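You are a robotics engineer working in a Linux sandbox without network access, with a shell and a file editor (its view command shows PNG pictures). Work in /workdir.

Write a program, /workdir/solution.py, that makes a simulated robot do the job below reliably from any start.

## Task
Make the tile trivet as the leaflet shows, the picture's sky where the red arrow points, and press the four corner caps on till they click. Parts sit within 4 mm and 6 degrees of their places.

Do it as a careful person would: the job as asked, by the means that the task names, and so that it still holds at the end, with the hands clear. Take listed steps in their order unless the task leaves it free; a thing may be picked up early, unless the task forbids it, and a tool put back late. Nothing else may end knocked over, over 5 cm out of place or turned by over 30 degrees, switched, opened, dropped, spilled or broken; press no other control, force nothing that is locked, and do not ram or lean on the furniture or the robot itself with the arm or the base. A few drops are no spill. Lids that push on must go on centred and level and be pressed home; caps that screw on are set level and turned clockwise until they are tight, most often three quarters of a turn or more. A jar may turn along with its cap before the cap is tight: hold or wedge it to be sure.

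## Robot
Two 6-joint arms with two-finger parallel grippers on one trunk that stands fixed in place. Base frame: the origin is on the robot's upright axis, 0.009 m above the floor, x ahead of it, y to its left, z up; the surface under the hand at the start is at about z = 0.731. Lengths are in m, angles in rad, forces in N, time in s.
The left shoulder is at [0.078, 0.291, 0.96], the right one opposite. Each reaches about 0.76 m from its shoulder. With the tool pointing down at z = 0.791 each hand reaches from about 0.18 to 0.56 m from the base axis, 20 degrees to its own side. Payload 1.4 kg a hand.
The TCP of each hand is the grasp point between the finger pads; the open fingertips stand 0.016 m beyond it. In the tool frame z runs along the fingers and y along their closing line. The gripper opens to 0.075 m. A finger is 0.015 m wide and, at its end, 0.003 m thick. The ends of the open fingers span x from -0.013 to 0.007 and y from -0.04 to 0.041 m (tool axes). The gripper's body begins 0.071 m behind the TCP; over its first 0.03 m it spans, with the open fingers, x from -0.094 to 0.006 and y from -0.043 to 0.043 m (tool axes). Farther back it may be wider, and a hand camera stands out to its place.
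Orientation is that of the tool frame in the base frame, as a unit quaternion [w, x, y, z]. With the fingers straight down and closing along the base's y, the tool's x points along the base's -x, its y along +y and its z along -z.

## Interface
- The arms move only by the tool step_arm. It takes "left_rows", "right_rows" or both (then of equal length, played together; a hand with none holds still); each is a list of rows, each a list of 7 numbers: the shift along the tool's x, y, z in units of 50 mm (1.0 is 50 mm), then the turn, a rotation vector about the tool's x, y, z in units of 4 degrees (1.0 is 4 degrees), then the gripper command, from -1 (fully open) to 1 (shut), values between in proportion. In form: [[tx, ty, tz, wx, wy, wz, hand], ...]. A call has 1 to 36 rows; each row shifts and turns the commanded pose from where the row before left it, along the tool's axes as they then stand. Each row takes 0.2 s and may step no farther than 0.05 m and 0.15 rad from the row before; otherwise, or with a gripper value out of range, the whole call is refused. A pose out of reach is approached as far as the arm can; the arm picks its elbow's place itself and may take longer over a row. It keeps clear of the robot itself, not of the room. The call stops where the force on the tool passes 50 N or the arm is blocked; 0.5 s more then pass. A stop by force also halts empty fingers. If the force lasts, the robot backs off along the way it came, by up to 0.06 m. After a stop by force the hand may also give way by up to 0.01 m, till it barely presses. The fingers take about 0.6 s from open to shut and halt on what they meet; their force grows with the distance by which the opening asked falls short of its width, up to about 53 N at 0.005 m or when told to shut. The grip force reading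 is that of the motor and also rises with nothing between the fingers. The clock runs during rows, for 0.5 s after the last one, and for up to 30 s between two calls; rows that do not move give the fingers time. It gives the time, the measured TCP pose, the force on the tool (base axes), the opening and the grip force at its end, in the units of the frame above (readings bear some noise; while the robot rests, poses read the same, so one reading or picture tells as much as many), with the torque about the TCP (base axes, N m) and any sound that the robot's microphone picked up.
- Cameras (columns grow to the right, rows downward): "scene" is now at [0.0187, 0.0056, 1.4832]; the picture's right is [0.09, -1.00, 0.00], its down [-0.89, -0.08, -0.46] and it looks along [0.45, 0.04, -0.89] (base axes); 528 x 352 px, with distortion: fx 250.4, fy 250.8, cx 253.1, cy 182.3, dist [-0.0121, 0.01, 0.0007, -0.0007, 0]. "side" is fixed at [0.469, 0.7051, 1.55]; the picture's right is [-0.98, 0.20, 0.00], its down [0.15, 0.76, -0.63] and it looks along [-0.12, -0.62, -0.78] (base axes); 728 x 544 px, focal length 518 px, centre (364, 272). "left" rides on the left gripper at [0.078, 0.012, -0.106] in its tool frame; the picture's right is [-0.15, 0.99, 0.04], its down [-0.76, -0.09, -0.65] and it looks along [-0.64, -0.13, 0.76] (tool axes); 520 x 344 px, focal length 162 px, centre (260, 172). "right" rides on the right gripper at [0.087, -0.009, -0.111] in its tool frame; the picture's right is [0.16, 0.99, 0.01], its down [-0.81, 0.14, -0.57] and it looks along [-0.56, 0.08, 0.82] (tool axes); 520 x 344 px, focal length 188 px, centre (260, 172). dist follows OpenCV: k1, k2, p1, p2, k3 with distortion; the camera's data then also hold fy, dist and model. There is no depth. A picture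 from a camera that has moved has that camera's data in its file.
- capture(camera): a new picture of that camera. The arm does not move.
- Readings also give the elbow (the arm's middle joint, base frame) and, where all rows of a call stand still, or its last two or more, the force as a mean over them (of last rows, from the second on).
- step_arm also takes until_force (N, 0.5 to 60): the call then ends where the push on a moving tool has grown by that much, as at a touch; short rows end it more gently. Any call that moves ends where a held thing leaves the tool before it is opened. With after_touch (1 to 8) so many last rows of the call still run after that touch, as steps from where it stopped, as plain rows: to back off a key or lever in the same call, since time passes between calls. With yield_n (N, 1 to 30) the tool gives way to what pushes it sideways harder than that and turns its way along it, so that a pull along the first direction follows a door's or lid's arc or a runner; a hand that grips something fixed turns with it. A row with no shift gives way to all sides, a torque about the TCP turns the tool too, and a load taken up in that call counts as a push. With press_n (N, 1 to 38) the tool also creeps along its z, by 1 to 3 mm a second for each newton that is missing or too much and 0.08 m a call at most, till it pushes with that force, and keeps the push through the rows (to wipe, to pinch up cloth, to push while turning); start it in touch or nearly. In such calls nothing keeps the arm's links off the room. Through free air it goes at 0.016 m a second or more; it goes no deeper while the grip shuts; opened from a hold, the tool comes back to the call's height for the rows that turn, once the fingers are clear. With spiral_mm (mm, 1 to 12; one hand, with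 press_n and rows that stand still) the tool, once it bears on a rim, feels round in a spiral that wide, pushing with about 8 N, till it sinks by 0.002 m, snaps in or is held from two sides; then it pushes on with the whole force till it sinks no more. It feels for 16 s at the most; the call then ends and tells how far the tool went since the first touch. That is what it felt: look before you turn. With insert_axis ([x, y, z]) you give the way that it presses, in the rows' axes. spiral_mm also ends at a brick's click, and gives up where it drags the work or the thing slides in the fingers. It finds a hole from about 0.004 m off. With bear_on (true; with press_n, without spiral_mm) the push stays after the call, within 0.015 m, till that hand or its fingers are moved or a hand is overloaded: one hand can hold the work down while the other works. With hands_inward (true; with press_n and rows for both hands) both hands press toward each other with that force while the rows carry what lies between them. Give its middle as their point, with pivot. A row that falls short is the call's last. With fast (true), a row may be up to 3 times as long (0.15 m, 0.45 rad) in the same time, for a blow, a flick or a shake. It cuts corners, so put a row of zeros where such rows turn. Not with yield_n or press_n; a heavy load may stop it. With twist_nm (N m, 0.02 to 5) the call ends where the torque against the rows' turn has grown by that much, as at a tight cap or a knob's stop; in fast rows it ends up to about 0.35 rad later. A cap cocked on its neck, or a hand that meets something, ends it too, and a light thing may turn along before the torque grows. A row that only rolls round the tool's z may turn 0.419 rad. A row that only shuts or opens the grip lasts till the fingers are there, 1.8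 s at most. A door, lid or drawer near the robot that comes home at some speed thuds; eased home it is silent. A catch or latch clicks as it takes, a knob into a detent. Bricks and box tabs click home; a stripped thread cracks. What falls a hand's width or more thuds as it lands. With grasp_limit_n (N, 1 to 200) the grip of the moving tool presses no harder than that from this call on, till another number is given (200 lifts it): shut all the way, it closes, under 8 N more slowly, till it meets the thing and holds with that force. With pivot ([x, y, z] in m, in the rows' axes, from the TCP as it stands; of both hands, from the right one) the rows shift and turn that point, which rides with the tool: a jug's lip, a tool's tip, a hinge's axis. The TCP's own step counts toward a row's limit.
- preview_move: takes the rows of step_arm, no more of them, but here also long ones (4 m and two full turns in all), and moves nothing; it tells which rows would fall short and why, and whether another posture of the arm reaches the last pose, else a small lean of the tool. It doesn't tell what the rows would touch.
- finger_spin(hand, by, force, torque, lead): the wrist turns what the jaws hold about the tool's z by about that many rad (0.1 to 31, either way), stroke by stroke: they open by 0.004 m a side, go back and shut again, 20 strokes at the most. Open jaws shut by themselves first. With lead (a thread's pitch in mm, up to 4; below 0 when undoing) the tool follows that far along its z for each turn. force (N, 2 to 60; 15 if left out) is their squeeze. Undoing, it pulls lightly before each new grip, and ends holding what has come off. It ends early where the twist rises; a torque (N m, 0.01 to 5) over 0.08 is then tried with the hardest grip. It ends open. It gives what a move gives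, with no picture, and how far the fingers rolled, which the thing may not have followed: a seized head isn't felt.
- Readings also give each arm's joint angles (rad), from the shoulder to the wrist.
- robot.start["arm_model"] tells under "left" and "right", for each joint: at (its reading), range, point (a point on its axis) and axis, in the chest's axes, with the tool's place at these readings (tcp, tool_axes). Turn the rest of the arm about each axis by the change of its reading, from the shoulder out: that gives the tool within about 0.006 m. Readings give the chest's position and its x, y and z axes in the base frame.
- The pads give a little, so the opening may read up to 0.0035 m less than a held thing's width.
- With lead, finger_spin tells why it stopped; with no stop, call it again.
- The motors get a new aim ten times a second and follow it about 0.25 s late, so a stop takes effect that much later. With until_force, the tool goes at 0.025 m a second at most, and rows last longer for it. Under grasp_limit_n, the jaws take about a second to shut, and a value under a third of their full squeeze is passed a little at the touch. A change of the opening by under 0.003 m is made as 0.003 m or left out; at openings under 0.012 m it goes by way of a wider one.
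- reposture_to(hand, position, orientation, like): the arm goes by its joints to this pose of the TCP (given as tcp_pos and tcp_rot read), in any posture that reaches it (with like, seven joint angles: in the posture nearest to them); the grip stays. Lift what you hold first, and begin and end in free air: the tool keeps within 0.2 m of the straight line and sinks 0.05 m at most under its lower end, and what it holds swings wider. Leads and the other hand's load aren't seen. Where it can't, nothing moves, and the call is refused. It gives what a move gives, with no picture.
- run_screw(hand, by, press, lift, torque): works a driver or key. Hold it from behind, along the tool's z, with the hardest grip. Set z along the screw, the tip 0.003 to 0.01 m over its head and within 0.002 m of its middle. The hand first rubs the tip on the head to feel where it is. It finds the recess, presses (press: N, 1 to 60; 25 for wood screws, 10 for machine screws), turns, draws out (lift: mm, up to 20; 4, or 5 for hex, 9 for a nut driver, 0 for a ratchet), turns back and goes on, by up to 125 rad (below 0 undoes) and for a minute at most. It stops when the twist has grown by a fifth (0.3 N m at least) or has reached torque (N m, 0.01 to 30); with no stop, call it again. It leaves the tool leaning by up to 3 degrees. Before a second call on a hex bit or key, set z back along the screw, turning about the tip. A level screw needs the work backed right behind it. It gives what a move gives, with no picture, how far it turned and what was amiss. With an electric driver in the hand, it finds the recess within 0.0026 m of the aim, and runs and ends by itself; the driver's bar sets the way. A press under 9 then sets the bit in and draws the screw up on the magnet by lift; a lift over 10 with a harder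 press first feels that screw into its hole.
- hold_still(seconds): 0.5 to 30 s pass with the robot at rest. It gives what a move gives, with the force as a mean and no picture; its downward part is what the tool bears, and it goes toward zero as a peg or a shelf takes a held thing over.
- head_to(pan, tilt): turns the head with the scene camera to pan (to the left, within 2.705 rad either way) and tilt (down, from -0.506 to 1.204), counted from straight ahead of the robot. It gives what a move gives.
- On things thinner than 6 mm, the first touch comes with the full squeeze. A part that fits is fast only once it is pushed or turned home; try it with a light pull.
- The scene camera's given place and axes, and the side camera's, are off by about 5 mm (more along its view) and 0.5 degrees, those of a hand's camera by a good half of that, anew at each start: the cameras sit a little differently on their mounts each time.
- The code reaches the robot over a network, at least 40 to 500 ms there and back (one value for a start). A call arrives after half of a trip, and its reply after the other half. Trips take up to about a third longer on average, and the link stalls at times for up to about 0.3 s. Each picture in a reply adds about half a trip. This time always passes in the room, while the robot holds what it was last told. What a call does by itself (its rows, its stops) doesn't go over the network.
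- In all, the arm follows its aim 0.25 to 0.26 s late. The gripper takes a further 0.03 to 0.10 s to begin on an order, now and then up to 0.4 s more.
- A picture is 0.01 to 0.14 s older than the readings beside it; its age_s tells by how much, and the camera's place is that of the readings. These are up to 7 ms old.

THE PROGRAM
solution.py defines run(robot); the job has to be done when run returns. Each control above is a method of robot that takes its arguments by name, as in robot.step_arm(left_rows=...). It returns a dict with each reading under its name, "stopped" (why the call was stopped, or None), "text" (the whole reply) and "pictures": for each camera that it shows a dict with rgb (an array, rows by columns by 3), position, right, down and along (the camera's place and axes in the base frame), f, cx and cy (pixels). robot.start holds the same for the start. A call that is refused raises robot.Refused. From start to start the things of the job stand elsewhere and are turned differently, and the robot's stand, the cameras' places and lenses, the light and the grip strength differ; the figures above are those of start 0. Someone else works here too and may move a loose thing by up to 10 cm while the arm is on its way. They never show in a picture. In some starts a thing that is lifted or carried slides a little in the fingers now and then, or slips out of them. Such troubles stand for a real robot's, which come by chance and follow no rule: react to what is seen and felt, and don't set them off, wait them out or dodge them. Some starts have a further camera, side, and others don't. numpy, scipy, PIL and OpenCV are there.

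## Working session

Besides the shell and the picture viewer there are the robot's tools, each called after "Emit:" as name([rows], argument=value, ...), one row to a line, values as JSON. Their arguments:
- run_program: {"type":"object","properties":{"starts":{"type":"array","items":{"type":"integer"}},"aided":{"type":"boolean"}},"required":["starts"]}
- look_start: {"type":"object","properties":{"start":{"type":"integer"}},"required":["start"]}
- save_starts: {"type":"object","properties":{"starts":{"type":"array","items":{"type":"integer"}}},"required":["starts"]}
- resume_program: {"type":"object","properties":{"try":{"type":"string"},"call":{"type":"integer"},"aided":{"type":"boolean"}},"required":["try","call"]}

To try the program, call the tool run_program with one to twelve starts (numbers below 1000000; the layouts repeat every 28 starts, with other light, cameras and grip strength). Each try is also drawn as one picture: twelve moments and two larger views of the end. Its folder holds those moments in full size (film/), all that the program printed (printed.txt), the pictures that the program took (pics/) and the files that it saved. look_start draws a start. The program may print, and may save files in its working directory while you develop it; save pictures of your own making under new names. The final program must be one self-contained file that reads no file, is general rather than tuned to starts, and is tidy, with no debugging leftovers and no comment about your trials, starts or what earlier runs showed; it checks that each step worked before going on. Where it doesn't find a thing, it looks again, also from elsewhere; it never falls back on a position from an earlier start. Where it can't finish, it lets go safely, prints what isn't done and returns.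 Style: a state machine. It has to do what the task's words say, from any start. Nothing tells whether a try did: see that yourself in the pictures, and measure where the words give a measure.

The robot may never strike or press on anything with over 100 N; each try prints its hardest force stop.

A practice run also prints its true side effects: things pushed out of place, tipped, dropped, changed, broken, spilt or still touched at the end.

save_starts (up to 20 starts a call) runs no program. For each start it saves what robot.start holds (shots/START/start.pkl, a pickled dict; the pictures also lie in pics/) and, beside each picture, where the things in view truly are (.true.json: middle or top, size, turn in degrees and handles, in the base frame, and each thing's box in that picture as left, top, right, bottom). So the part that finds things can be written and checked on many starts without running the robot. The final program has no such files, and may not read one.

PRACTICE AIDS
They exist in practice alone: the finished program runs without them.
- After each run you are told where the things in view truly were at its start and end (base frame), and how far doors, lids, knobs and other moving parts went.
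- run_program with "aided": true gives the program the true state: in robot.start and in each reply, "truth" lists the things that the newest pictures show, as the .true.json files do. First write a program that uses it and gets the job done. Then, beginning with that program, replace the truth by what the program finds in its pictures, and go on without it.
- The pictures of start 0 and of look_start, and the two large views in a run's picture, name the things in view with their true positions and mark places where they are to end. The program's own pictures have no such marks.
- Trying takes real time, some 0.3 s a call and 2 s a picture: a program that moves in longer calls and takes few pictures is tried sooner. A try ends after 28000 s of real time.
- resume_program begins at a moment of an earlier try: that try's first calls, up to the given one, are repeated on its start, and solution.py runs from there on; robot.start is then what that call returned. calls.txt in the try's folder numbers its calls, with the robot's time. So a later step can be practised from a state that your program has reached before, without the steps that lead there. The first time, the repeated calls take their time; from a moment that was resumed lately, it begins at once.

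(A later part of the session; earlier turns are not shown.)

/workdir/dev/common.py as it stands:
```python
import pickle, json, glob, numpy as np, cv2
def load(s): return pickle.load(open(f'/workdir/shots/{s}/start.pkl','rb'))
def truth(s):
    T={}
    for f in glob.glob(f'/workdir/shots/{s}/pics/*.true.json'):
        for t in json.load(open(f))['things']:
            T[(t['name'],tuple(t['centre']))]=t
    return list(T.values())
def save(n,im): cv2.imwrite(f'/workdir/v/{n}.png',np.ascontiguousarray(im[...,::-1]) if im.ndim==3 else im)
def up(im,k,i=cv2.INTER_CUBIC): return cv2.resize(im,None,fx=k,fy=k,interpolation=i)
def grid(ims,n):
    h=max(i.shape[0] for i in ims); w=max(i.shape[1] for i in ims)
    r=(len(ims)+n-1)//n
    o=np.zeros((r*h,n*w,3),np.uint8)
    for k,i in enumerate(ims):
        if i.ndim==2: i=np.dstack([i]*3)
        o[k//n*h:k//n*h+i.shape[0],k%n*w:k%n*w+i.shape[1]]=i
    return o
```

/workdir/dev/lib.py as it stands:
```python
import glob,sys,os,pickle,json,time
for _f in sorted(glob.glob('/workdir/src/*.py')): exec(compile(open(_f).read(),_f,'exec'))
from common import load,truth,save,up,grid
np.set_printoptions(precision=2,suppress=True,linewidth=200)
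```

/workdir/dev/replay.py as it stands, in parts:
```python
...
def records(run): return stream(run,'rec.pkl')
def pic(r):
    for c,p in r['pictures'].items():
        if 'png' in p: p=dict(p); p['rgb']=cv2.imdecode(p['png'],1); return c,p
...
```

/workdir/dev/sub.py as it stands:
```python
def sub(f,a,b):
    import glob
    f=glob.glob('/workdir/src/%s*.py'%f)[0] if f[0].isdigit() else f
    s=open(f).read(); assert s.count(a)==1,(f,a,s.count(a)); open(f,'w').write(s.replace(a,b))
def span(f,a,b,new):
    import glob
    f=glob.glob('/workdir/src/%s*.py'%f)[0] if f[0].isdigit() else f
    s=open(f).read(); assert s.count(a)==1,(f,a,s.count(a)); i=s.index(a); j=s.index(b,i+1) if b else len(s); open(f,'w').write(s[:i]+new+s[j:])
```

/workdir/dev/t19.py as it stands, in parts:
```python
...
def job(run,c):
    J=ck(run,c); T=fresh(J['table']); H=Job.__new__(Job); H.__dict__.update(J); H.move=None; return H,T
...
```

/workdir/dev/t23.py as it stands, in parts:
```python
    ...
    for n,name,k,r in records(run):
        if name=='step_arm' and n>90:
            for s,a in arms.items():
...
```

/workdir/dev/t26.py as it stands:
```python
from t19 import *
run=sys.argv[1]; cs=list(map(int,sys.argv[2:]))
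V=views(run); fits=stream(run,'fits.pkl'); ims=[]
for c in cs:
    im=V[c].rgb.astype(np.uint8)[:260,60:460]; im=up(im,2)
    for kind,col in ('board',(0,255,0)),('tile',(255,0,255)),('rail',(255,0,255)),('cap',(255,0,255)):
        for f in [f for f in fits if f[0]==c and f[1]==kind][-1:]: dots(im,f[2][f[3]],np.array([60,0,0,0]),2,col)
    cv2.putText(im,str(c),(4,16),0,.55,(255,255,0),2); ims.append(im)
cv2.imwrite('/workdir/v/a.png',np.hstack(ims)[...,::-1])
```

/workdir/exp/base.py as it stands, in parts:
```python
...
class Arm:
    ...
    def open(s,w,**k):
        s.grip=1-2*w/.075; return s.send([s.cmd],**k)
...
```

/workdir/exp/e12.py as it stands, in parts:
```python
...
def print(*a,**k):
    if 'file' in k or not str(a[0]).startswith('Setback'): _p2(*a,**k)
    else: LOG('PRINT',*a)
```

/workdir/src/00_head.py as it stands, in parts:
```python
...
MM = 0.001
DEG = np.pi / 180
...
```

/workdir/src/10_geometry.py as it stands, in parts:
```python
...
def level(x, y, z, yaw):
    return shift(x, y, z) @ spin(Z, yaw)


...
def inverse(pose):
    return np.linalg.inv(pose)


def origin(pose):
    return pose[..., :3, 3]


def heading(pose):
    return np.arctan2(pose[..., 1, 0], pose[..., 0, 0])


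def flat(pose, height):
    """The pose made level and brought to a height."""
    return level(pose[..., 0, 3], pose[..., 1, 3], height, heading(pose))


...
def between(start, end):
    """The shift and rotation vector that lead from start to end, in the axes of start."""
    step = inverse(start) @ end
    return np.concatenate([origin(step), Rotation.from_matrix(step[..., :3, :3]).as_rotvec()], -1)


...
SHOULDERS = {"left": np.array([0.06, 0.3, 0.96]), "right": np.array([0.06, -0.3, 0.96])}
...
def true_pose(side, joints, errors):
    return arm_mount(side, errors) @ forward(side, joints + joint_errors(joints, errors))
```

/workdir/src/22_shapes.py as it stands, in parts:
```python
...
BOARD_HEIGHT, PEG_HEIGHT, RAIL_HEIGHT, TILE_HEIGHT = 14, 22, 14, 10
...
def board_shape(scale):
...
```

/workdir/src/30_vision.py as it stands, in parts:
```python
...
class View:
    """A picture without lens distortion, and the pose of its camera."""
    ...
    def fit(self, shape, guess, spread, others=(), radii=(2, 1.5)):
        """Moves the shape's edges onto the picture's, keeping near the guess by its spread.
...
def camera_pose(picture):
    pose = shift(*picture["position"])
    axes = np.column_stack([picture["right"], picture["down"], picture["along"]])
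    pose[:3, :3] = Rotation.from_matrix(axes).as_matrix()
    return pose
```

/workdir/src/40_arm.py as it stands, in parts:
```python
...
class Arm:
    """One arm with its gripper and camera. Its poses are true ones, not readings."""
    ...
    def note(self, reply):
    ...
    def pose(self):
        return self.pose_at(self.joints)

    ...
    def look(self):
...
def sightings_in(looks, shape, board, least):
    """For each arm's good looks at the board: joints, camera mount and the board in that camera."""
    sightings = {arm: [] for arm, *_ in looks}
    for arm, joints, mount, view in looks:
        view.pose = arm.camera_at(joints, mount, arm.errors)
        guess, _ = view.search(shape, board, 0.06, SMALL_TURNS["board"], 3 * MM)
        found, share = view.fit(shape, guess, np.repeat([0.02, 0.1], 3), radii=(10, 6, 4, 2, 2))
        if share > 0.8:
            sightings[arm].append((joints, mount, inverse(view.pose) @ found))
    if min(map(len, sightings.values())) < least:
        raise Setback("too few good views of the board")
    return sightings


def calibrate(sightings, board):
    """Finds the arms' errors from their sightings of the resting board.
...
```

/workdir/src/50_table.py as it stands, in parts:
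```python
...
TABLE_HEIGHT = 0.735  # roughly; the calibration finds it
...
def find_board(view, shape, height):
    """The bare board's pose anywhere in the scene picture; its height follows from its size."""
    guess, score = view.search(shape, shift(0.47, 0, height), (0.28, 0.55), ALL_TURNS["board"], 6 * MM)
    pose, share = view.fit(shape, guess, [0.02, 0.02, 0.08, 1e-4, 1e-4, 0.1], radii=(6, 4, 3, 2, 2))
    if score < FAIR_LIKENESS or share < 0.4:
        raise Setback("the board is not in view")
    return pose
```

View /workdir/v/a.png

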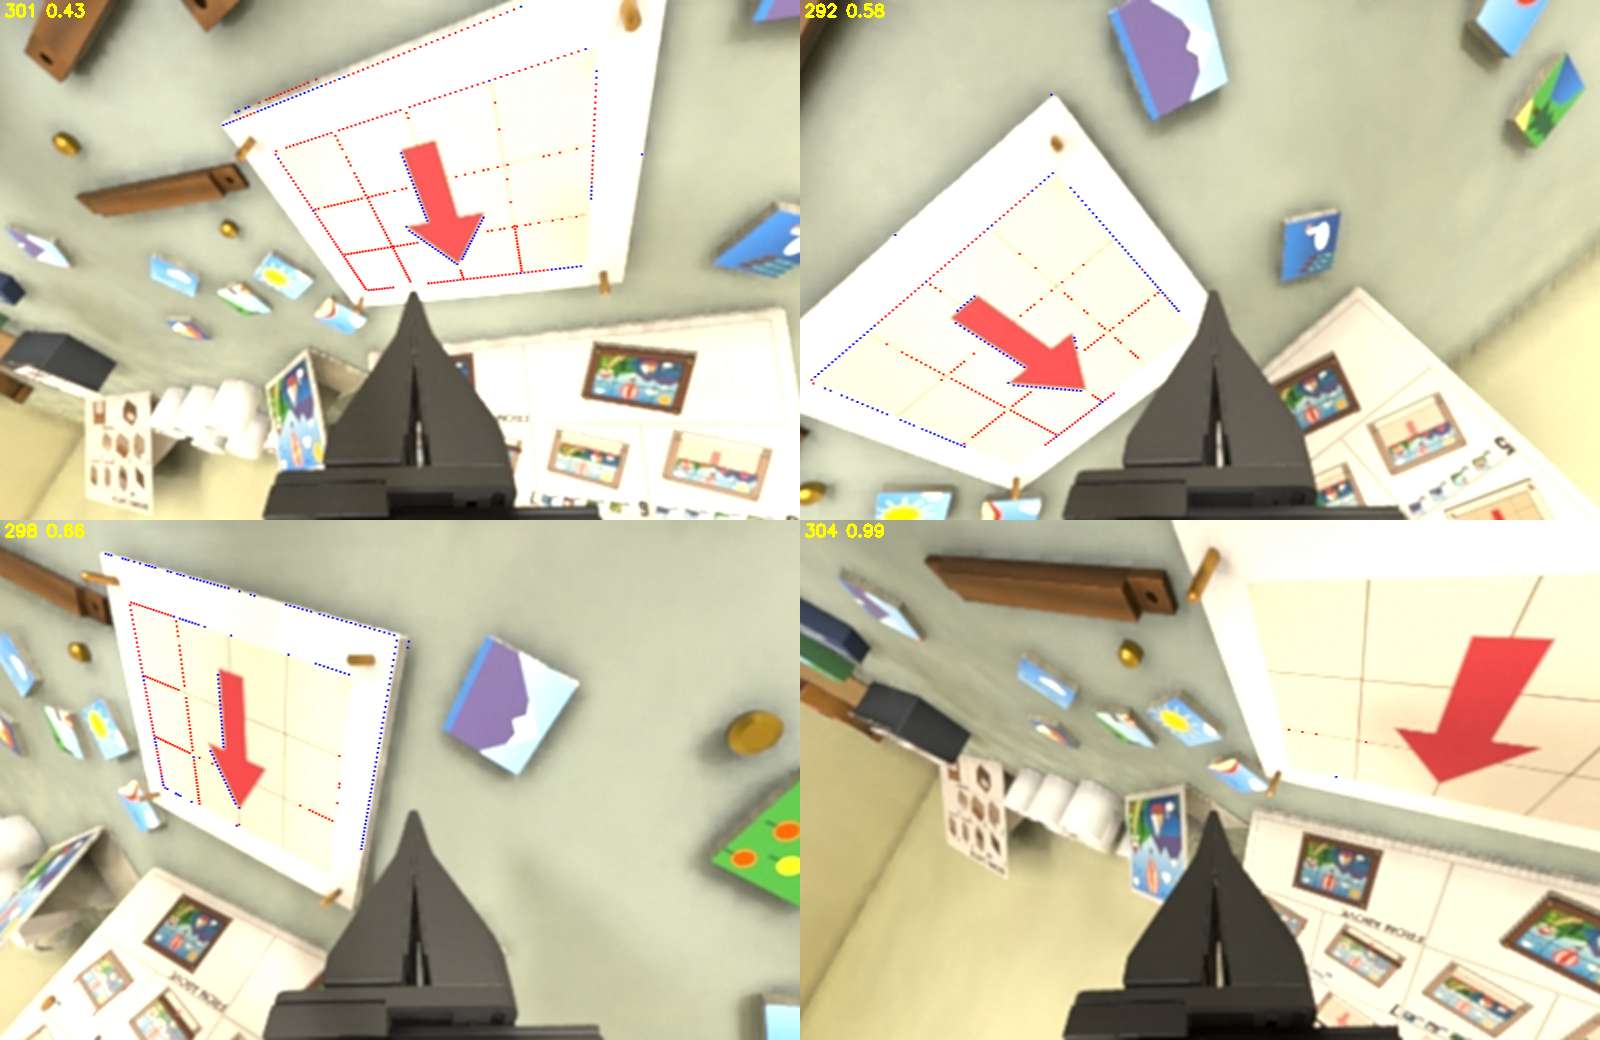

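```bash
cd /workdir; ls shots | wc -l; for r in runs/031_* runs/032_*; do b=$(basename $r); n=$(grep -n 'STATE survey' $r/log.txt | head -1 | cut -d: -f1); echo -n "$b: "; tail -n +$n $r/log.txt | grep 'fit board' | awk '{c=$1; s=$NF; if(!(c in m)||s>m[c]) m[c]=s} END{for(c in m) print m[c], c}' | sort -n | awk '{a[NR]=$1; c[NR]=$2} END{printf "n=%d min %s@%s %s@%s %s@%s p10 %s med %s\n",NR,a[1],c[1],a[2],c[2],a[3],c[3],a[int(NR/10)],a[int(NR/2)]}'; done
```

```text
40
031_start45: n=169 min 0.51@1014 0.6@938 0.61@965 p10 0.68 med 0.84
031_start47: n=175 min 0.64@1185 0.64@912 0.64@932 p10 0.72 med 0.89
031_start48: n=171 min 0.63@496 0.66@1172 0.66@990 p10 0.73 med 0.85
031_start49: n=185 min 0.58@930 0.59@924 0.64@1238 p10 0.71 med 0.82
031_start52: n=83 min 0.43@978 0.47@1006 0.47@878 p10 0.49 med 0.71
031_start54: n=169 min 0.69@927 0.69@991 0.7@1198 p10 0.76 med 0.88
031_start68: n=159 min 0.61@893 0.63@1046 0.64@1111 p10 0.75 med 0.88
031_start81: n=162 min 0.7@980 0.7@988 0.71@1024 p10 0.76 med 0.85
032_start56: n=149 min 0.65@995 0.67@949 0.68@1015 p10 0.72 med 0.85
032_start58: n=169 min 0.62@395 0.68@735 0.69@711 p10 0.73 med 0.85
032_start59: n=167 min 0.61@1048 0.64@1077 0.67@1067 p10 0.72 med 0.83
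032_start60: n=154 min 0.6@1004 0.64@1002 0.66@1016 p10 0.7 med 0.87
032_start61: n=159 min 0.65@991 0.68@973 0.69@967 p10 0.73 med 0.83
032_start62: n=201 min 0.54@544 0.56@1370 0.6@552 p10 0.7 med 0.84
032_start63: n=164 min 0.55@1229 0.56@1239 0.59@843 p10 0.68 med 0.81
032_start64: n=155 min 0.64@866 0.65@912 0.66@229 p10 0.7 med 0.86
032_start65: n=148 min 0.65@528 0.66@735 0.67@530 p10 0.72 med 0.85
032_start66: n=155 min 0.6@987 0.61@955 0.62@1032 p10 0.66 med 0.87
032_start67: n=162 min 0.6@996 0.6@997 0.63@994 p10 0.71 med 0.82
032_start80: n=165 min 0.54@805 0.54@826 0.61@808 p10 0.72 med 0.81
```

```bash
cd /workdir/dev; cat > t28.py <<'E'
from lib import *
from replay import records,pic
import sys
for d in sorted(glob.glob('/workdir/runs/0[23]*')):
    run=os.path.basename(d)
    if not os.path.exists(d+'/rec.pkl'): continue
    out={'left':[],'right':[],'scene':[]}; first=None
    for n,name,k,r in records(run):
        if first is None: first=n
        if n>90 or first>0: break
        if name=='capture':
            c,p=pic(r); out[c].append((np.asarray(p['rgb']).min(2)>=250).mean())
    if out['left']: print(run,{c:round(float(np.median(v)),3) for c,v in out.items() if v})
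E
python t28.py 2>&1 | awk '!s[substr($1,5)]++'
```

```text
021_start25 {'left': 0.0, 'right': 0.0, 'scene': 0.0}
021_start7 {'left': 0.0, 'right': 0.0, 'scene': 0.0}
022_start13 {'left': 0.0, 'right': 0.0, 'scene': 0.0}
022_start14 {'left': 0.006, 'right': 0.0, 'scene': 0.016}
022_start22 {'left': 0.0, 'right': 0.0, 'scene': 0.0}
022_start3 {'left': 0.0, 'right': 0.0, 'scene': 0.0}
025_start18 {'left': 0.0, 'right': 0.0, 'scene': 0.0}
026_start40 {'left': 0.0, 'right': 0.0, 'scene': 0.0}
026_start43 {'left': 0.0, 'right': 0.0, 'scene': 0.0}
026_start51 {'left': 0.0, 'right': 0.0, 'scene': 0.001}
026_start53 {'left': 0.0, 'right': 0.0, 'scene': 0.0}
026_start55 {'left': 0.0, 'right': 0.0, 'scene': 0.0}
026_start57 {'left': 0.0, 'right': 0.0, 'scene': 0.0}
027_start12 {'left': 0.0, 'right': 0.0, 'scene': 0.0}
027_start27 {'left': 0.0, 'right': 0.0, 'scene': 0.0}
028_start2 {'left': 0.0, 'right': 0.0, 'scene': 0.0}
028_start4 {'left': 0.0, 'right': 0.0, 'scene': 0.0}
028_start6 {'left': 0.0, 'right': 0.0, 'scene': 0.0}
029_start10 {'left': 0.0, 'right': 0.004, 'scene': 0.0}
029_start11 {'left': 0.0, 'right': 0.0, 'scene': 0.0}
029_start16 {'left': 0.0, 'right': 0.0, 'scene': 0.0}
029_start8 {'left': 0.0, 'right': 0.0, 'scene': 0.0}
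029_start9 {'left': 0.0, 'right': 0.0, 'scene': 0.0}
031_start45 {'left': 0.0, 'right': 0.0, 'scene': 0.0}
031_start47 {'left': 0.0, 'right': 0.0, 'scene': 0.0}
031_start48 {'left': 0.0, 'right': 0.0, 'scene': 0.0}
031_start49 {'left': 0.0, 'right': 0.0, 'scene': 0.0}
031_start52 {'left': 0.0, 'right': 0.0, 'scene': 0.0}
031_start54 {'left': 0.0, 'right': 0.0, 'scene': 0.0}
031_start68 {'left': 0.002, 'right': 0.0, 'scene': 0.0}
031_start81 {'left': 0.0, 'right': 0.0, 'scene': 0.0}
032_start56 {'left': 0.0, 'right': 0.0, 'scene': 0.0}
032_start58 {'left': 0.0, 'right': 0.0, 'scene': 0.0}
032_start59 {'left': 0.0, 'right': 0.0, 'scene': 0.0}
032_start60 {'left': 0.0, 'right': 0.0, 'scene': 0.0}
032_start61 {'left': 0.0, 'right': 0.0, 'scene': 0.0}
032_start62 {'left': 0.0, 'right': 0.0, 'scene': 0.0}
032_start63 {'left': 0.045, 'right': 0.0, 'scene': 0.0}
032_start64 {'left': 0.0, 'right': 0.0, 'scene': 0.0}
032_start65 {'left': 0.0, 'right': 0.0, 'scene': 0.0}
032_start66 {'left': 0.0, 'right': 0.0, 'scene': 0.0}
032_start67 {'left': 0.0, 'right': 0.001, 'scene': 0.0}
032_start80 {'left': 0.0, 'right': 0.0, 'scene': 0.0}
```

```bash
cd /workdir/dev; cat > p40.py <<'E'
from sub import *
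sub('40','''    """For each arm's good looks at the board: joints, camera mount and the board in that camera."""
    sightings = {arm: [] for arm, *_ in looks}
''','''    """For each arm's best looks at the board: joints, camera mount and the board in that camera."""
    sightings, fits = {arm: [] for arm, *_ in looks}, []
''')
sub('40','''        if share > 0.8:
            sightings[arm].append((joints, mount, inverse(view.pose) @ found))
''','''        fits.append((share, arm, (joints, mount, inverse(view.pose) @ found)))
    for share, arm, sighting in sorted(fits, key=lambda fit: -fit[0]):
        if share > (0.8 if len(sightings[arm]) > least else 0.5):  # glare can hide the finer lines
            sightings[arm].append(sighting)
''')
E
python p40.py; cat > t29.py <<'E'
from t19 import *
# replay of measure_up rounds
run=sys.argv[1]; a,b=int(sys.argv[2]),int(sys.argv[3])
H,T=job(run,None); ref={x.side:x.errors.copy() for x in H.arms}
class R: pass
recs=list(records(run)); R.start=recs[0][3]
arms={s:Arm(R,s) for s in SHOULDERS}; cam=Cam(); looks=[]; scenes=[]
for n,name,k,r in recs:
    if n>b: break
    if name=='step_arm':
        for s,x in arms.items():
            if s+'_rows' in k: x.note(r)
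    if name=='capture' and n>=a:
        c,cam.p=pic(r)
        if c in arms: x=arms[c]; x.robot=cam; v=x.look(); looks.append((x,x.joints,x.mount,v))
        else: scenes.append(View(cam.p,camera_pose(cam.p)))
looks=[l for i,l in enumerate(looks) if i and looks[i-1][0] is l[0]]
scene=scenes[0]; face=TABLE_HEIGHT+BOARD_HEIGHT*MM
eye,seen=origin(scene.pose),find_board(scene,board_shape(1),face)
scale=(eye[2]-face)/(eye[2]-seen[2,3]); board=rough=level(*eye+scale*(origin(seen)-eye),heading(seen))
for least in 1,3,8:
    si=sightings_in(looks,board_shape(scale),board,least); board,factor=calibrate(si,rough)
    print([len(v) for v in si.values()],np.round(origin(board)/MM,1),round(scale*factor,4),end='; ')
print('ref',np.round(origin(T.board.pose)/MM,1),T.unit/MM)
for s,x in arms.items():
    J=np.array([l[1] for l in looks if l[0] is x])
    d=between(inverse(board)@true_pose(s,J,x.errors),inverse(flat(board,T.board.pose[2,3]))@true_pose(s,J,ref[s]))/np.repeat([MM,DEG],3)
    print('  ',s,np.round(d.mean(0),1),np.round(d.std(0),1))
E
for ab in "0 87" "88 175" "176 270" "271 371"; do python t29.py 032_start63 $ab; done; python t29.py 032_start62 0 87;  python t29.py 031_start47 0 87
```

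```text
[5, 12] [443.9 -36.6 762. ] 0.9672; [5, 12] [443.9 -36.6 762. ] 0.9672; [9, 12] [444.4 -36.3 760.7] 0.9687; ref [446.8 -39.1 758.8] 0.9703010598502304
   left [-0.   0.2 -0.2  0.   0.   0.1] [0.4 0.4 0.5 0.1 0.1 0.1]
   right [-0.1 -0.  -0.1  0.  -0.   0. ] [0.3 0.3 0.1 0.  0.  0. ]
[2, 13] [446.4 -37.9 757. ] 0.9719; [4, 13] [445.9 -37.1 754.8] 0.9722; [9, 13] [445.3 -37.5 755.9] 0.9721; ref [446.8 -39.1 758.8] 0.9703010598502304
   left [ 0.8  0.1  2.8 -0.1  0.  -0. ] [0.9 1.  0.5 0.1 0.1 0.1]
   right [ 0.1  0.4 -0.4 -0.  -0.  -0. ] [1.1 0.8 0.6 0.1 0.  0. ]
[4, 13] [444.  -34.9 762. ] 0.969; [4, 13] [444.  -34.9 762. ] 0.969; [9, 13] [444.1 -35.3 760.2] 0.97; ref [446.8 -39.1 758.8] 0.9703010598502304
   left [-0.4  0.1 -0.3  0.   0.1  0.1] [0.6 1.  0.3 0.1 0.1 0. ]
   right [-0.1 -0.3 -0.1  0.  -0.   0.1] [0.9 0.6 0.5 0.1 0.1 0. ]
[9, 15] [444.6 -36.5 758.9] 0.9703; [9, 15] [444.6 -36.5 758.9] 0.9703; [9, 15] [444.6 -36.5 758.9] 0.9703; ref [446.8 -39.1 758.8] 0.9703010598502304
   left [-0. -0. -0. -0.  0.  0.] [0. 0. 0. 0. 0. 0.]
   right [ 0.  0. -0.  0.  0. -0.] [0. 0. 0. 0. 0. 0.]
[8, 12] [490.6 -15.1 758. ] 1.0346; [12, 12] [488.3 -13.2 753.4] 1.0366; [12, 12] [488.3 -13.2 753.4] 1.0366; ref [488.3 -13.2 753.4] 1.0365824417435199
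   left [-0.  0. -0.  0.  0.  0.] [0. 0. 0. 0. 0. 0.]
   right [-0. -0.  0.  0. -0.  0.] [0. 0. 0. 0. 0. 0.]
[8, 11] [ 470.2 -107.4  754.8] 0.9925; [12, 12] [ 469.5 -106.8  755.2] 0.9922; [12, 12] [ 469.5 -106.8  755.2] 0.9921; ref [ 469.5 -106.8  755.2] 0.9921484851525895
   left [ 0. -0. -0.  0.  0.  0.] [0. 0. 0. 0. 0. 0.]
   right [ 0.  0. -0. -0.  0.  0.] [0. 0. 0. 0. 0. 0.]
```

Emit:
save_starts(starts=[1000,1001,1002,1003,1004,1005,1006,1007,1008,1009,1010,1011,1012,1013,1014,1015,1016,1017,1018,1019])

```text
shots/1000: start.pkl, pics/000_scene.true.json, pics/000_right.true.json, pics/000_left.true.json, pics/000_side.true.json
shots/1001: start.pkl, pics/000_scene.true.json, pics/000_right.true.json, pics/000_left.true.json, pics/000_side.true.json
shots/1002: start.pkl, pics/000_scene.true.json, pics/000_right.true.json, pics/000_left.true.json, pics/000_side.true.json
shots/1003: start.pkl, pics/000_scene.true.json, pics/000_right.true.json, pics/000_left.true.json, pics/000_side.true.json
shots/1004: start.pkl, pics/000_scene.true.json, pics/000_right.true.json, pics/000_left.true.json, pics/000_side.true.json
shots/1005: start.pkl, pics/000_scene.true.json, pics/000_right.true.json, pics/000_left.true.json, pics/000_side.true.json
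shots/1006: start.pkl, pics/000_scene.true.json, pics/000_right.true.json, pics/000_left.true.json, pics/000_side.true.json
shots/1007: start.pkl, pics/000_scene.true.json, pics/000_right.true.json, pics/000_left.true.json, pics/000_side.true.json
shots/1008: start.pkl, pics/000_scene.true.json, pics/000_right.true.json, pics/000_left.true.json, pics/000_side.true.json
shots/1009: start.pkl, pics/000_scene.true.json, pics/000_right.true.json, pics/000_left.true.json, pics/000_side.true.json
shots/1010: start.pkl, pics/000_scene.true.json, pics/000_right.true.json, pics/000_left.true.json, pics/000_side.true.json
shots/1011: start.pkl, pics/000_scene.true.json, pics/000_right.true.json, pics/000_left.true.json, pics/000_side.true.json
shots/1012: start.pkl, pics/000_scene.true.json, pics/000_right.true.json, pics/000_left.true.json, pics/000_side.true.json
shots/1013: start.pkl, pics/000_scene.true.json, pics/000_right.true.json, pics/000_left.true.json, pics/000_side.true.json
shots/1014: start.pkl, pics/000_scene.true.json, pics/000_right.true.json, pics/000_left.true.json, pics/000_side.true.json
shots/1015: start.pkl, pics/000_scene.true.json, pics/000_right.true.json, pics/000_left.true.json, pics/000_side.true.json
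shots/1016: start.pkl, pics/000_scene.true.json, pics/000_right.true.json, pics/000_left.true.json, pics/000_side.true.json
shots/1017: start.pkl, pics/000_scene.true.json, pics/000_right.true.json, pics/000_left.true.json, pics/000_side.true.json
shots/1018: start.pkl, pics/000_scene.true.json, pics/000_right.true.json, pics/000_left.true.json, pics/000_side.true.json
shots/1019: start.pkl, pics/000_scene.true.json, pics/000_right.true.json, pics/000_left.true.json, pics/000_side.true.json
```

Emit:
save_starts(starts=[1020,1021,1022,1023,1024,1025,1026,1027,1028,1029,1030,1031,1032,1033,1034,1035,1036,1037,1038,1039])

```text
shots/1020: start.pkl, pics/000_scene.true.json, pics/000_right.true.json, pics/000_left.true.json, pics/000_side.true.json
shots/1021: start.pkl, pics/000_scene.true.json, pics/000_right.true.json, pics/000_left.true.json, pics/000_side.true.json
shots/1022: start.pkl, pics/000_scene.true.json, pics/000_right.true.json, pics/000_left.true.json, pics/000_side.true.json
shots/1023: start.pkl, pics/000_scene.true.json, pics/000_right.true.json, pics/000_left.true.json, pics/000_side.true.json
shots/1024: start.pkl, pics/000_scene.true.json, pics/000_right.true.json, pics/000_left.true.json, pics/000_side.true.json
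shots/1025: start.pkl, pics/000_scene.true.json, pics/000_right.true.json, pics/000_left.true.json, pics/000_side.true.json
shots/1026: start.pkl, pics/000_scene.true.json, pics/000_right.true.json, pics/000_left.true.json, pics/000_side.true.json
shots/1027: start.pkl, pics/000_scene.true.json, pics/000_right.true.json, pics/000_left.true.json, pics/000_side.true.json
shots/1028: start.pkl, pics/000_scene.true.json, pics/000_right.true.json, pics/000_left.true.json, pics/000_side.true.json
shots/1029: start.pkl, pics/000_scene.true.json, pics/000_right.true.json, pics/000_left.true.json, pics/000_side.true.json
shots/1030: start.pkl, pics/000_scene.true.json, pics/000_right.true.json, pics/000_left.true.json, pics/000_side.true.json
shots/1031: start.pkl, pics/000_scene.true.json, pics/000_right.true.json, pics/000_left.true.json, pics/000_side.true.json
shots/1032: start.pkl, pics/000_scene.true.json, pics/000_right.true.json, pics/000_left.true.json, pics/000_side.true.json
shots/1033: start.pkl, pics/000_scene.true.json, pics/000_right.true.json, pics/000_left.true.json, pics/000_side.true.json
shots/1034: start.pkl, pics/000_scene.true.json, pics/000_right.true.json, pics/000_left.true.json, pics/000_side.true.json
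shots/1035: start.pkl, pics/000_scene.true.json, pics/000_right.true.json, pics/000_left.true.json, pics/000_side.true.json
shots/1036: start.pkl, pics/000_scene.true.json, pics/000_right.true.json, pics/000_left.true.json, pics/000_side.true.json
shots/1037: start.pkl, pics/000_scene.true.json, pics/000_right.true.json, pics/000_left.true.json, pics/000_side.true.json
shots/1038: start.pkl, pics/000_scene.true.json, pics/000_right.true.json, pics/000_left.true.json, pics/000_side.true.json
shots/1039: start.pkl, pics/000_scene.true.json, pics/000_right.true.json, pics/000_left.true.json, pics/000_side.true.json
```

Emit:
save_starts(starts=[1040,1041,1042,1043,1044,1045,1046,1047,1048,1049,1050,1051,1052,1053,1054,1055,1056,1057,1058,1059])

```text
shots/1040: start.pkl, pics/000_scene.true.json, pics/000_right.true.json, pics/000_left.true.json, pics/000_side.true.json
shots/1041: start.pkl, pics/000_scene.true.json, pics/000_right.true.json, pics/000_left.true.json, pics/000_side.true.json
shots/1042: start.pkl, pics/000_scene.true.json, pics/000_right.true.json, pics/000_left.true.json, pics/000_side.true.json
shots/1043: start.pkl, pics/000_scene.true.json, pics/000_right.true.json, pics/000_left.true.json, pics/000_side.true.json
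shots/1044: start.pkl, pics/000_scene.true.json, pics/000_right.true.json, pics/000_left.true.json, pics/000_side.true.json
shots/1045: start.pkl, pics/000_scene.true.json, pics/000_right.true.json, pics/000_left.true.json, pics/000_side.true.json
shots/1046: start.pkl, pics/000_scene.true.json, pics/000_right.true.json, pics/000_left.true.json, pics/000_side.true.json
shots/1047: start.pkl, pics/000_scene.true.json, pics/000_right.true.json, pics/000_left.true.json, pics/000_side.true.json
shots/1048: start.pkl, pics/000_scene.true.json, pics/000_right.true.json, pics/000_left.true.json, pics/000_side.true.json
shots/1049: start.pkl, pics/000_scene.true.json, pics/000_right.true.json, pics/000_left.true.json, pics/000_side.true.json
shots/1050: start.pkl, pics/000_scene.true.json, pics/000_right.true.json, pics/000_left.true.json, pics/000_side.true.json
shots/1051: start.pkl, pics/000_scene.true.json, pics/000_right.true.json, pics/000_left.true.json, pics/000_side.true.json
shots/1052: start.pkl, pics/000_scene.true.json, pics/000_right.true.json, pics/000_left.true.json, pics/000_side.true.json
shots/1053: start.pkl, pics/000_scene.true.json, pics/000_right.true.json, pics/000_left.true.json, pics/000_side.true.json
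shots/1054: start.pkl, pics/000_scene.true.json, pics/000_right.true.json, pics/000_left.true.json, pics/000_side.true.json
shots/1055: start.pkl, pics/000_scene.true.json, pics/000_right.true.json, pics/000_left.true.json, pics/000_side.true.json
shots/1056: start.pkl, pics/000_scene.true.json, pics/000_right.true.json, pics/000_left.true.json, pics/000_side.true.json
shots/1057: start.pkl, pics/000_scene.true.json, pics/000_right.true.json, pics/000_left.true.json, pics/000_side.true.json
shots/1058: start.pkl, pics/000_scene.true.json, pics/000_right.true.json, pics/000_left.true.json, pics/000_side.true.json
shots/1059: start.pkl, pics/000_scene.true.json, pics/000_right.true.json, pics/000_left.true.json, pics/000_side.true.json
```

Emit:
save_starts(starts=[1060,1061,1062,1063,1064,1065,1066,1067,1068,1069,1070,1071,1072,1073,1074,1075,1076,1077,1078,63])

```text
shots/1060: start.pkl, pics/000_scene.true.json, pics/000_right.true.json, pics/000_left.true.json, pics/000_side.true.json
shots/1061: start.pkl, pics/000_scene.true.json, pics/000_right.true.json, pics/000_left.true.json, pics/000_side.true.json
shots/1062: start.pkl, pics/000_scene.true.json, pics/000_right.true.json, pics/000_left.true.json, pics/000_side.true.json
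shots/1063: start.pkl, pics/000_scene.true.json, pics/000_right.true.json, pics/000_left.true.json, pics/000_side.true.json
shots/1064: start.pkl, pics/000_scene.true.json, pics/000_right.true.json, pics/000_left.true.json, pics/000_side.true.json
shots/1065: start.pkl, pics/000_scene.true.json, pics/000_right.true.json, pics/000_left.true.json, pics/000_side.true.json
shots/1066: start.pkl, pics/000_scene.true.json, pics/000_right.true.json, pics/000_left.true.json, pics/000_side.true.json
shots/1067: start.pkl, pics/000_scene.true.json, pics/000_right.true.json, pics/000_left.true.json, pics/000_side.true.json
shots/1068: start.pkl, pics/000_scene.true.json, pics/000_right.true.json, pics/000_left.true.json, pics/000_side.true.json
shots/1069: start.pkl, pics/000_scene.true.json, pics/000_right.true.json, pics/000_left.true.json, pics/000_side.true.json
shots/1070: start.pkl, pics/000_scene.true.json, pics/000_right.true.json, pics/000_left.true.json, pics/000_side.true.json
shots/1071: start.pkl, pics/000_scene.true.json, pics/000_right.true.json, pics/000_left.true.json, pics/000_side.true.json
shots/1072: start.pkl, pics/000_scene.true.json, pics/000_right.true.json, pics/000_left.true.json, pics/000_side.true.json
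shots/1073: start.pkl, pics/000_scene.true.json, pics/000_right.true.json, pics/000_left.true.json, pics/000_side.true.json
shots/1074: start.pkl, pics/000_scene.true.json, pics/000_right.true.json, pics/000_left.true.json, pics/000_side.true.json
shots/1075: start.pkl, pics/000_scene.true.json, pics/000_right.true.json, pics/000_left.true.json, pics/000_side.true.json
shots/1076: start.pkl, pics/000_scene.true.json, pics/000_right.true.json, pics/000_left.true.json, pics/000_side.true.json
shots/1077: start.pkl, pics/000_scene.true.json, pics/000_right.true.json, pics/000_left.true.json, pics/000_side.true.json
shots/1078: start.pkl, pics/000_scene.true.json, pics/000_right.true.json, pics/000_left.true.json, pics/000_side.true.json
shots/63: start.pkl, pics/000_scene.true.json, pics/000_right.true.json, pics/000_left.true.json, pics/000_side.true.json
```

```bash
cd /workdir/dev; cat > t30.py <<'E'
from lib import *
rows=[]
for d in sorted(glob.glob('/workdir/shots/*'),key=lambda d:int(os.path.basename(d))):
    s=pickle.load(open(d+'/start.pkl','rb')); n=int(os.path.basename(d))
    for c in 'scene','left','right':
        im=np.asarray(s['pictures'][c]['rgb']); g=im.astype(np.float32).mean(2)
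        hp=g-cv2.GaussianBlur(g,(0,0),1); mp=cv2.GaussianBlur(g,(0,0),1)-cv2.GaussianBlur(g,(0,0),2.5)
        strong=abs(mp)>np.percentile(abs(mp),97)
        br=im[g>np.percentile(g,90)].mean(0)
        rows.append((n,c,(im.min(2)>=250).mean(),np.percentile(g,97),np.median(abs(hp)),abs(hp[strong]).mean()/abs(mp[strong]).mean(),np.log(br[0]/br[2]),np.log(br[1]**2/br[0]/br[2])))
for i,name in zip(range(2,8),'sat bright noise sharp warm green'.split()):
    for grp in ('scene',),('left','right'):
        r=sorted([x for x in rows if x[1] in grp],key=lambda x:x[i])
        f=lambda x:'%d%s:%.3g'%(x[0],x[1][0],x[i])
        print(name,grp[0],'low',*map(f,r[:4]),'| med %.3g |'%r[len(r)//2][i],'high',*map(f,r[-5:]))
E
python t30.py
```

```text
sat scene low 1s:0 2s:0 3s:0 4s:0 | med 0 | high 1067s:0.00113 14s:0.00433 1076s:0.014 1004s:0.0163 26s:0.0323
sat left low 0l:0 1l:0 1r:0 2l:0 | med 0 | high 1047r:0.00972 10r:0.0154 30l:0.022 1057r:0.026 63l:0.0274
bright scene low 1021s:138 1031s:153 1044s:153 1063s:158 | med 198 | high 21s:237 1003s:243 1076s:245 1004s:248 26s:253
bright left low 1008l:130 1078l:131 1038l:135 1030l:135 | med 188 | high 1072r:244 10r:247 30l:248 1057r:252 63l:253
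noise scene low 1002s:0.472 1041s:0.489 1051s:0.491 1057s:0.501 | med 0.93 | high 6s:1.52 5s:1.53 1022s:1.57 1040s:1.58 32s:1.62
noise left low 4l:0.421 1067l:0.443 1000r:0.461 1015r:0.467 | med 0.855 | high 1033l:1.47 1062r:1.48 1059r:1.48 1037r:1.5 8l:1.53
sharp scene low 1067s:0.483 22s:0.506 10s:0.513 1070s:0.515 | med 0.591 | high 39s:0.675 1055s:0.681 1031s:0.681 1026s:0.684 16s:0.719
sharp left low 10l:0.419 1036l:0.426 1054r:0.429 1015r:0.437 | med 0.58 | high 1022r:0.75 1040r:0.771 23r:0.791 1053r:0.794 1025r:0.794
warm scene low 1057s:-0.0419 1049s:-0.00836 1006s:0.0276 26s:0.0361 | med 0.176 | high 11s:0.293 1032s:0.312 1030s:0.333 32s:0.344 1073s:0.359
warm left low 31r:-0.118 1070r:0.0364 1033r:0.0442 63l:0.061 | med 0.235 | high 9r:0.408 1058l:0.421 35r:0.424 18l:0.47 1037l:0.472
green scene low 1069s:-0.166 1017s:-0.159 1001s:-0.145 1078s:-0.124 | med 0.0501 | high 1s:0.152 1032s:0.153 1053s:0.154 1042s:0.175 1075s:0.188
green left low 1064l:-0.183 26l:-0.149 1043l:-0.139 1063l:-0.111 | med 0.0795 | high 1000r:0.233 6r:0.248 28r:0.257 1046l:0.279 1037l:0.286
```

```bash
cd /workdir; ./sb 032; ./lg 032_start62 215 276 'STATE|travel|offset|PRINT|go ' | tail -60 | cut -c1-150
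```

```text
== 032_start56 snaps 4: 1055 notover cap;
== 032_start58 snaps 4: 255 SLIP;390 rail does not go all way down;
== 032_start59 snaps 4: 189 notover short rail;
== 032_start60 snaps 4: 123 SLIP;305 t2r1 notthere;875 SLIP;
== 032_start61 snaps 4: 178 short rail notthere;1006 long rail notthere;1151 SLIP;
== 032_start62 snaps 4: 275 short rail does not come to rest over its place;431 long rail does not come to rest over its place;
== 032_start63 snaps 4: 87 too few good views of board;175 too few good views of board;270 too few good views of board;404 short rail notthere;
== 032_start64 snaps 4: 363 SLIP;
== 032_start65 snaps 4: 
== 032_start66 snaps 4: 950 cap notthere;960 cap notthere;
== 032_start67 snaps 4: 87 board was moved;389 SLIP;1130 SLIP;
== 032_start80 snaps 4: 173 short rail notthere;
245 go [-0.5 -0.8 0.3] left [-0.6 -0.7 0.1] [0.1 -0.1 0]
245 offset [1.2 1.3 -0.1 1.2 1.6 -1.1]
246 go [-0.6 -0.7 0.2] left [0 -0.5 1.2] [0.2 0 0.1]
246 offset [0.6 1 -1.2 0.6 1.8 -1.7]
247 go [-0.3 -0.6 0.7] left [-0.2 -0.5 0.8] [0.2 -0.1 0]
248 offset [0.9 0.7 -2.6 0.9 1.6 -2]
248 offset [0.9 0.7 -2.6 0.9 1.6 -2]
249 go [-0.4 -0.6 1.5] left [0.2 0 1.4] [-0.1 0.1 0.2]
249 offset [0.1 0.2 -2.6 0.1 0.9 -2]
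250 go [0 -0.2 1.2] left [0.2 -0.3 1.8] [0.1 0 0]
250 offset [-0.1 0.4 -3.1 -0.1 0.8 -2.9]
251 go [0.1 -0.2 1.5] left [0.6 -0.5 0.5] [-0.1 0 -0.2]
251 offset [-0.6 1 -2.1 -0.6 0.3 -1.9]
252 go [0.3 -0.4 1] left [0.7 0.3 -0.5] [0.2 -0.4 -0.4]
253 offset [0.9 1 0.6 0.9 1.5 -0.8]
253 offset [0.9 1 0.6 0.9 1.5 -0.8]
254 go [-0.6 -0.7 -0.1] left [-0.7 -0.1 -1] [0 -0.1 0.4]
254 offset [1.1 0 1.4 1.1 1.5 0.4]
255 go [-0.6 -0.3 -0.6] left [-0.3 -1 0.6] [0.1 0.1 0.3]
255 offset [1 0.7 0 0.9 2.4 -0.1]
256 go [-0.4 -0.6 0] left [-0.2 -1.1 -0.8] [0.1 -0.1 -0.1]
256 offset [0.8 1.6 0.9 0.8 2.1 0.6]
257 go [-0.3 -0.9 -0.4] left [-0.5 -0.7 -0.3] [0.3 -0.1 -0.1]
258 offset [1.1 1 0.3 1.1 1.6 0.5]
258 offset [1.1 1 0.3 1.1 1.6 0.5]
259 go [-0.6 -0.7 -0.2] left [0.4 -0.3 -0.7] [-0.1 0.1 0.2]
259 offset [0.1 0.5 0.7 0.1 1.3 1.2]
260 go [0 -0.4 -0.4] left [-0.2 -0.6 0] [0.1 0.2 0]
260 offset [0.4 0.8 0.2 0.4 1.3 1.1]
261 go [-0.1 -0.5 -0.2] left [-0.1 -0.3 0.3] [0.2 0 0]
261 offset [0.4 0.7 -0.2 0.4 1.2 0.3]
262 go [-0.1 -0.4 0] left [-0.1 -0.4 -0.1] [0.1 0.1 0]
263 offset [0.8 1 0 0.8 1.7 0.9]
263 offset [0.8 1 0 0.8 1.7 0.9]
264 go [-0.4 -0.7 -0.2] left [0 -0.6 1.7] [0 0.1 -0.1]
264 offset [0.4 1.1 -1.8 0.4 1 -0.9]
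265 go [-0.1 -0.5 0.8] left [0.1 0 1] [0.2 -0.1 -0.1]
265 offset [0.1 0.7 -1.8 0.1 0.6 -1.7]
266 go [0 -0.3 0.9] left [0 0 0.1] [0 0 0]
266 offset [0 0.4 -1 0 0.4 -1]
267 offset [1.3 0.7 -1.6 1.2 1.8 0]
267 offset [1.3 0.7 -1.6 1.2 1.8 0]
268 go [-0.6 -0.6 0.7] left [-0.1 0 -0.7] [0.2 -0.1 -0.1]
268 offset [0.6 0.4 0.1 0.6 0.7 0.5]
269 go [-0.2 -0.2 -0.1] left [-0.3 -0.3 0.4] [0.2 0.1 0]
269 offset [0.6 0.4 -0.4 0.6 0.9 0]
270 go [-0.2 -0.2 0.1] left [0.1 -0.2 -0.7] [-0.1 0.2 0.2]
270 offset [0.3 0.3 0.4 0.3 0.9 1.1]
271 go [-0.1 -0.2 -0.3] left [0 -0.7 1.9] [0.1 0.1 -0.1]
272 offset [1.5 0.6 -2.6 1.5 2.3 -0.1]
272 offset [1.5 0.6 -2.6 1.5 2.3 -0.1]
273 go [-0.7 -0.7 1.1] left [0.5 0.1 0.6] [-0.1 -0.2 0.1]
273 offset [0 0.1 -1.4 0 0.9 -1.1]
274 go [0 -0.2 0.7] left [-0.3 -0.2 0.6] [0 0.2 0.1]
274 offset [0.4 0.1 -1.5 0.4 1 -0.7]
275 go [-0.1 -0.2 0.6] left [0.1 0 -0.5] [0.1 -0.4 -0.1]
275 offset [0 0.2 0.2 0 0.3 -0.7]
275 PRINT Setback: the short rail does not come to rest over its place
275 STATE recover short rail t=476 real=589
276 go [0 0 30] left [4 2.8 1.8] [-1.1 -1.2 -0.3]
```

```bash
cd /workdir; ./lg 032_start62 215 276 'STATE|travel|fit|search' | cut -c1-150; cd dev; python t26.py 032_start62 263 272
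```

```text
219 STATE survey short rail t=413 real=519
219 travel left [200 560 976] [1.1 0.2 1.6 1.2 0 0]
222 fit board [-1.7 -2 0 0 0 -0.2] 0.81
222 STATE plan short rail t=418 real=524
222 STATE build short rail t=418 real=525
222 STATE move 4.37 left short rail [338 326] -37 -> [432.1 -116.5] 6 tilt -25.0
222 travel left [318.7 340.6 803.4] [0.2 0 2.6 0.2 -0.3 -0.8]
225 search rail [-18 7.5 0] 0.85
225 fit rail [-0.4 0.2 -0.8 0 0 -0.2] 0.75
225 fit rail [4.4 0 -0.2 0 -0.1 0] 0.88
225 fit rail [3.1 0 -0.4 0 0 0] 0.73
225 fit rail [0.4 0 -0.8 0 0.1 0] 0.87
227 search rail [-10.5 1.5 0] 0.76
227 fit rail [1.5 -0.3 -3 -0.1 0 0] 0.73
232 fit rail [2 0.4 -0.3 -0.1 -1.4 0.6] 0.6
232 fit rail [1.7 0.5 -0.6 -0.1 -1.3 0.6] 0.63
232 travel left [406 -119.6 809.2] [-0.9 1.1 0.7 0.9 0.4 1]
234 fit_rail
235 fit rail [1.2 -0.4 -0.1 -0.1 -0.5 0] 0.67
235 fit rail [2.2 0 -1.2 0 -0.8 0.2] 0.59
235 fit board [-1.4 2 -0.4 0.2 0 0.2] 0.92
237 fit rail [-0.2 0.1 0 -0.1 0.3 -0.1] 0.68
237 fit rail [2.1 -0.1 -1.3 0 -1 0.3] 0.8
237 fit board [0.5 1.7 -0.4 0.2 0 -0.4] 0.92
240 fit rail [0.8 0 -0.3 0 -0.2 0] 0.7
240 fit rail [0.7 -0.2 -0.6 0 -0.1 0] 0.83
240 fit board [-0.5 0.1 -0.5 0 -0.1 -1.2] 0.9
243 fit rail [0.7 -0.1 -0.5 0 0.6 -0.1] 0.89
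243 fit rail [-0.3 -0.1 -0.7 0 0.6 -0.1] 0.88
243 fit board [-0.6 0.4 -1.2 -0.1 -0.2 -0.2] 0.89
248 fit rail [0.6 0.2 0 0 -0.5 0.2] 0.84
248 fit rail [0.6 0.2 0 0 -0.5 0.2] 0.84
248 fit board [1.2 1.6 -0.4 0 -0.2 -0.4] 0.89
253 fit rail [0 -0.1 0.2 0 0 0] 0.84
253 fit rail [0 -0.1 0.2 0 0 0] 0.84
253 fit board [-0.3 0.4 -0.9 0 -0.2 0.6] 0.89
258 fit rail [0.2 0.1 0.4 0 -0.3 0.1] 0.87
258 fit rail [0.2 0.1 0.4 0 -0.3 0.1] 0.87
258 fit board [1 1.6 -0.3 0.1 -0.2 -0.6] 0.89
263 fit rail [-0.3 0 -0.2 0 0 0] 0.88
263 fit rail [-0.3 0 -0.2 0 0 0] 0.88
263 fit board [0.4 2.2 -0.9 -0.1 -0.2 0] 0.89
267 fit rail [0.5 0.3 0.4 0 -0.5 0.1] 0.82
267 fit rail [0.5 0.3 0.4 0 -0.5 0.1] 0.82
267 fit board [0.6 -0.2 -0.8 -0.1 -0.3 -0.3] 0.87
272 fit rail [0 -0.2 0.4 0 -0.5 0.2] 0.82
272 fit rail [0 -0.2 0.4 0 -0.5 0.2] 0.82
272 fit board [-0.8 0.8 -0.5 -0.1 -0.3 0.8] 0.88
275 STATE recover short rail t=476 real=589
```

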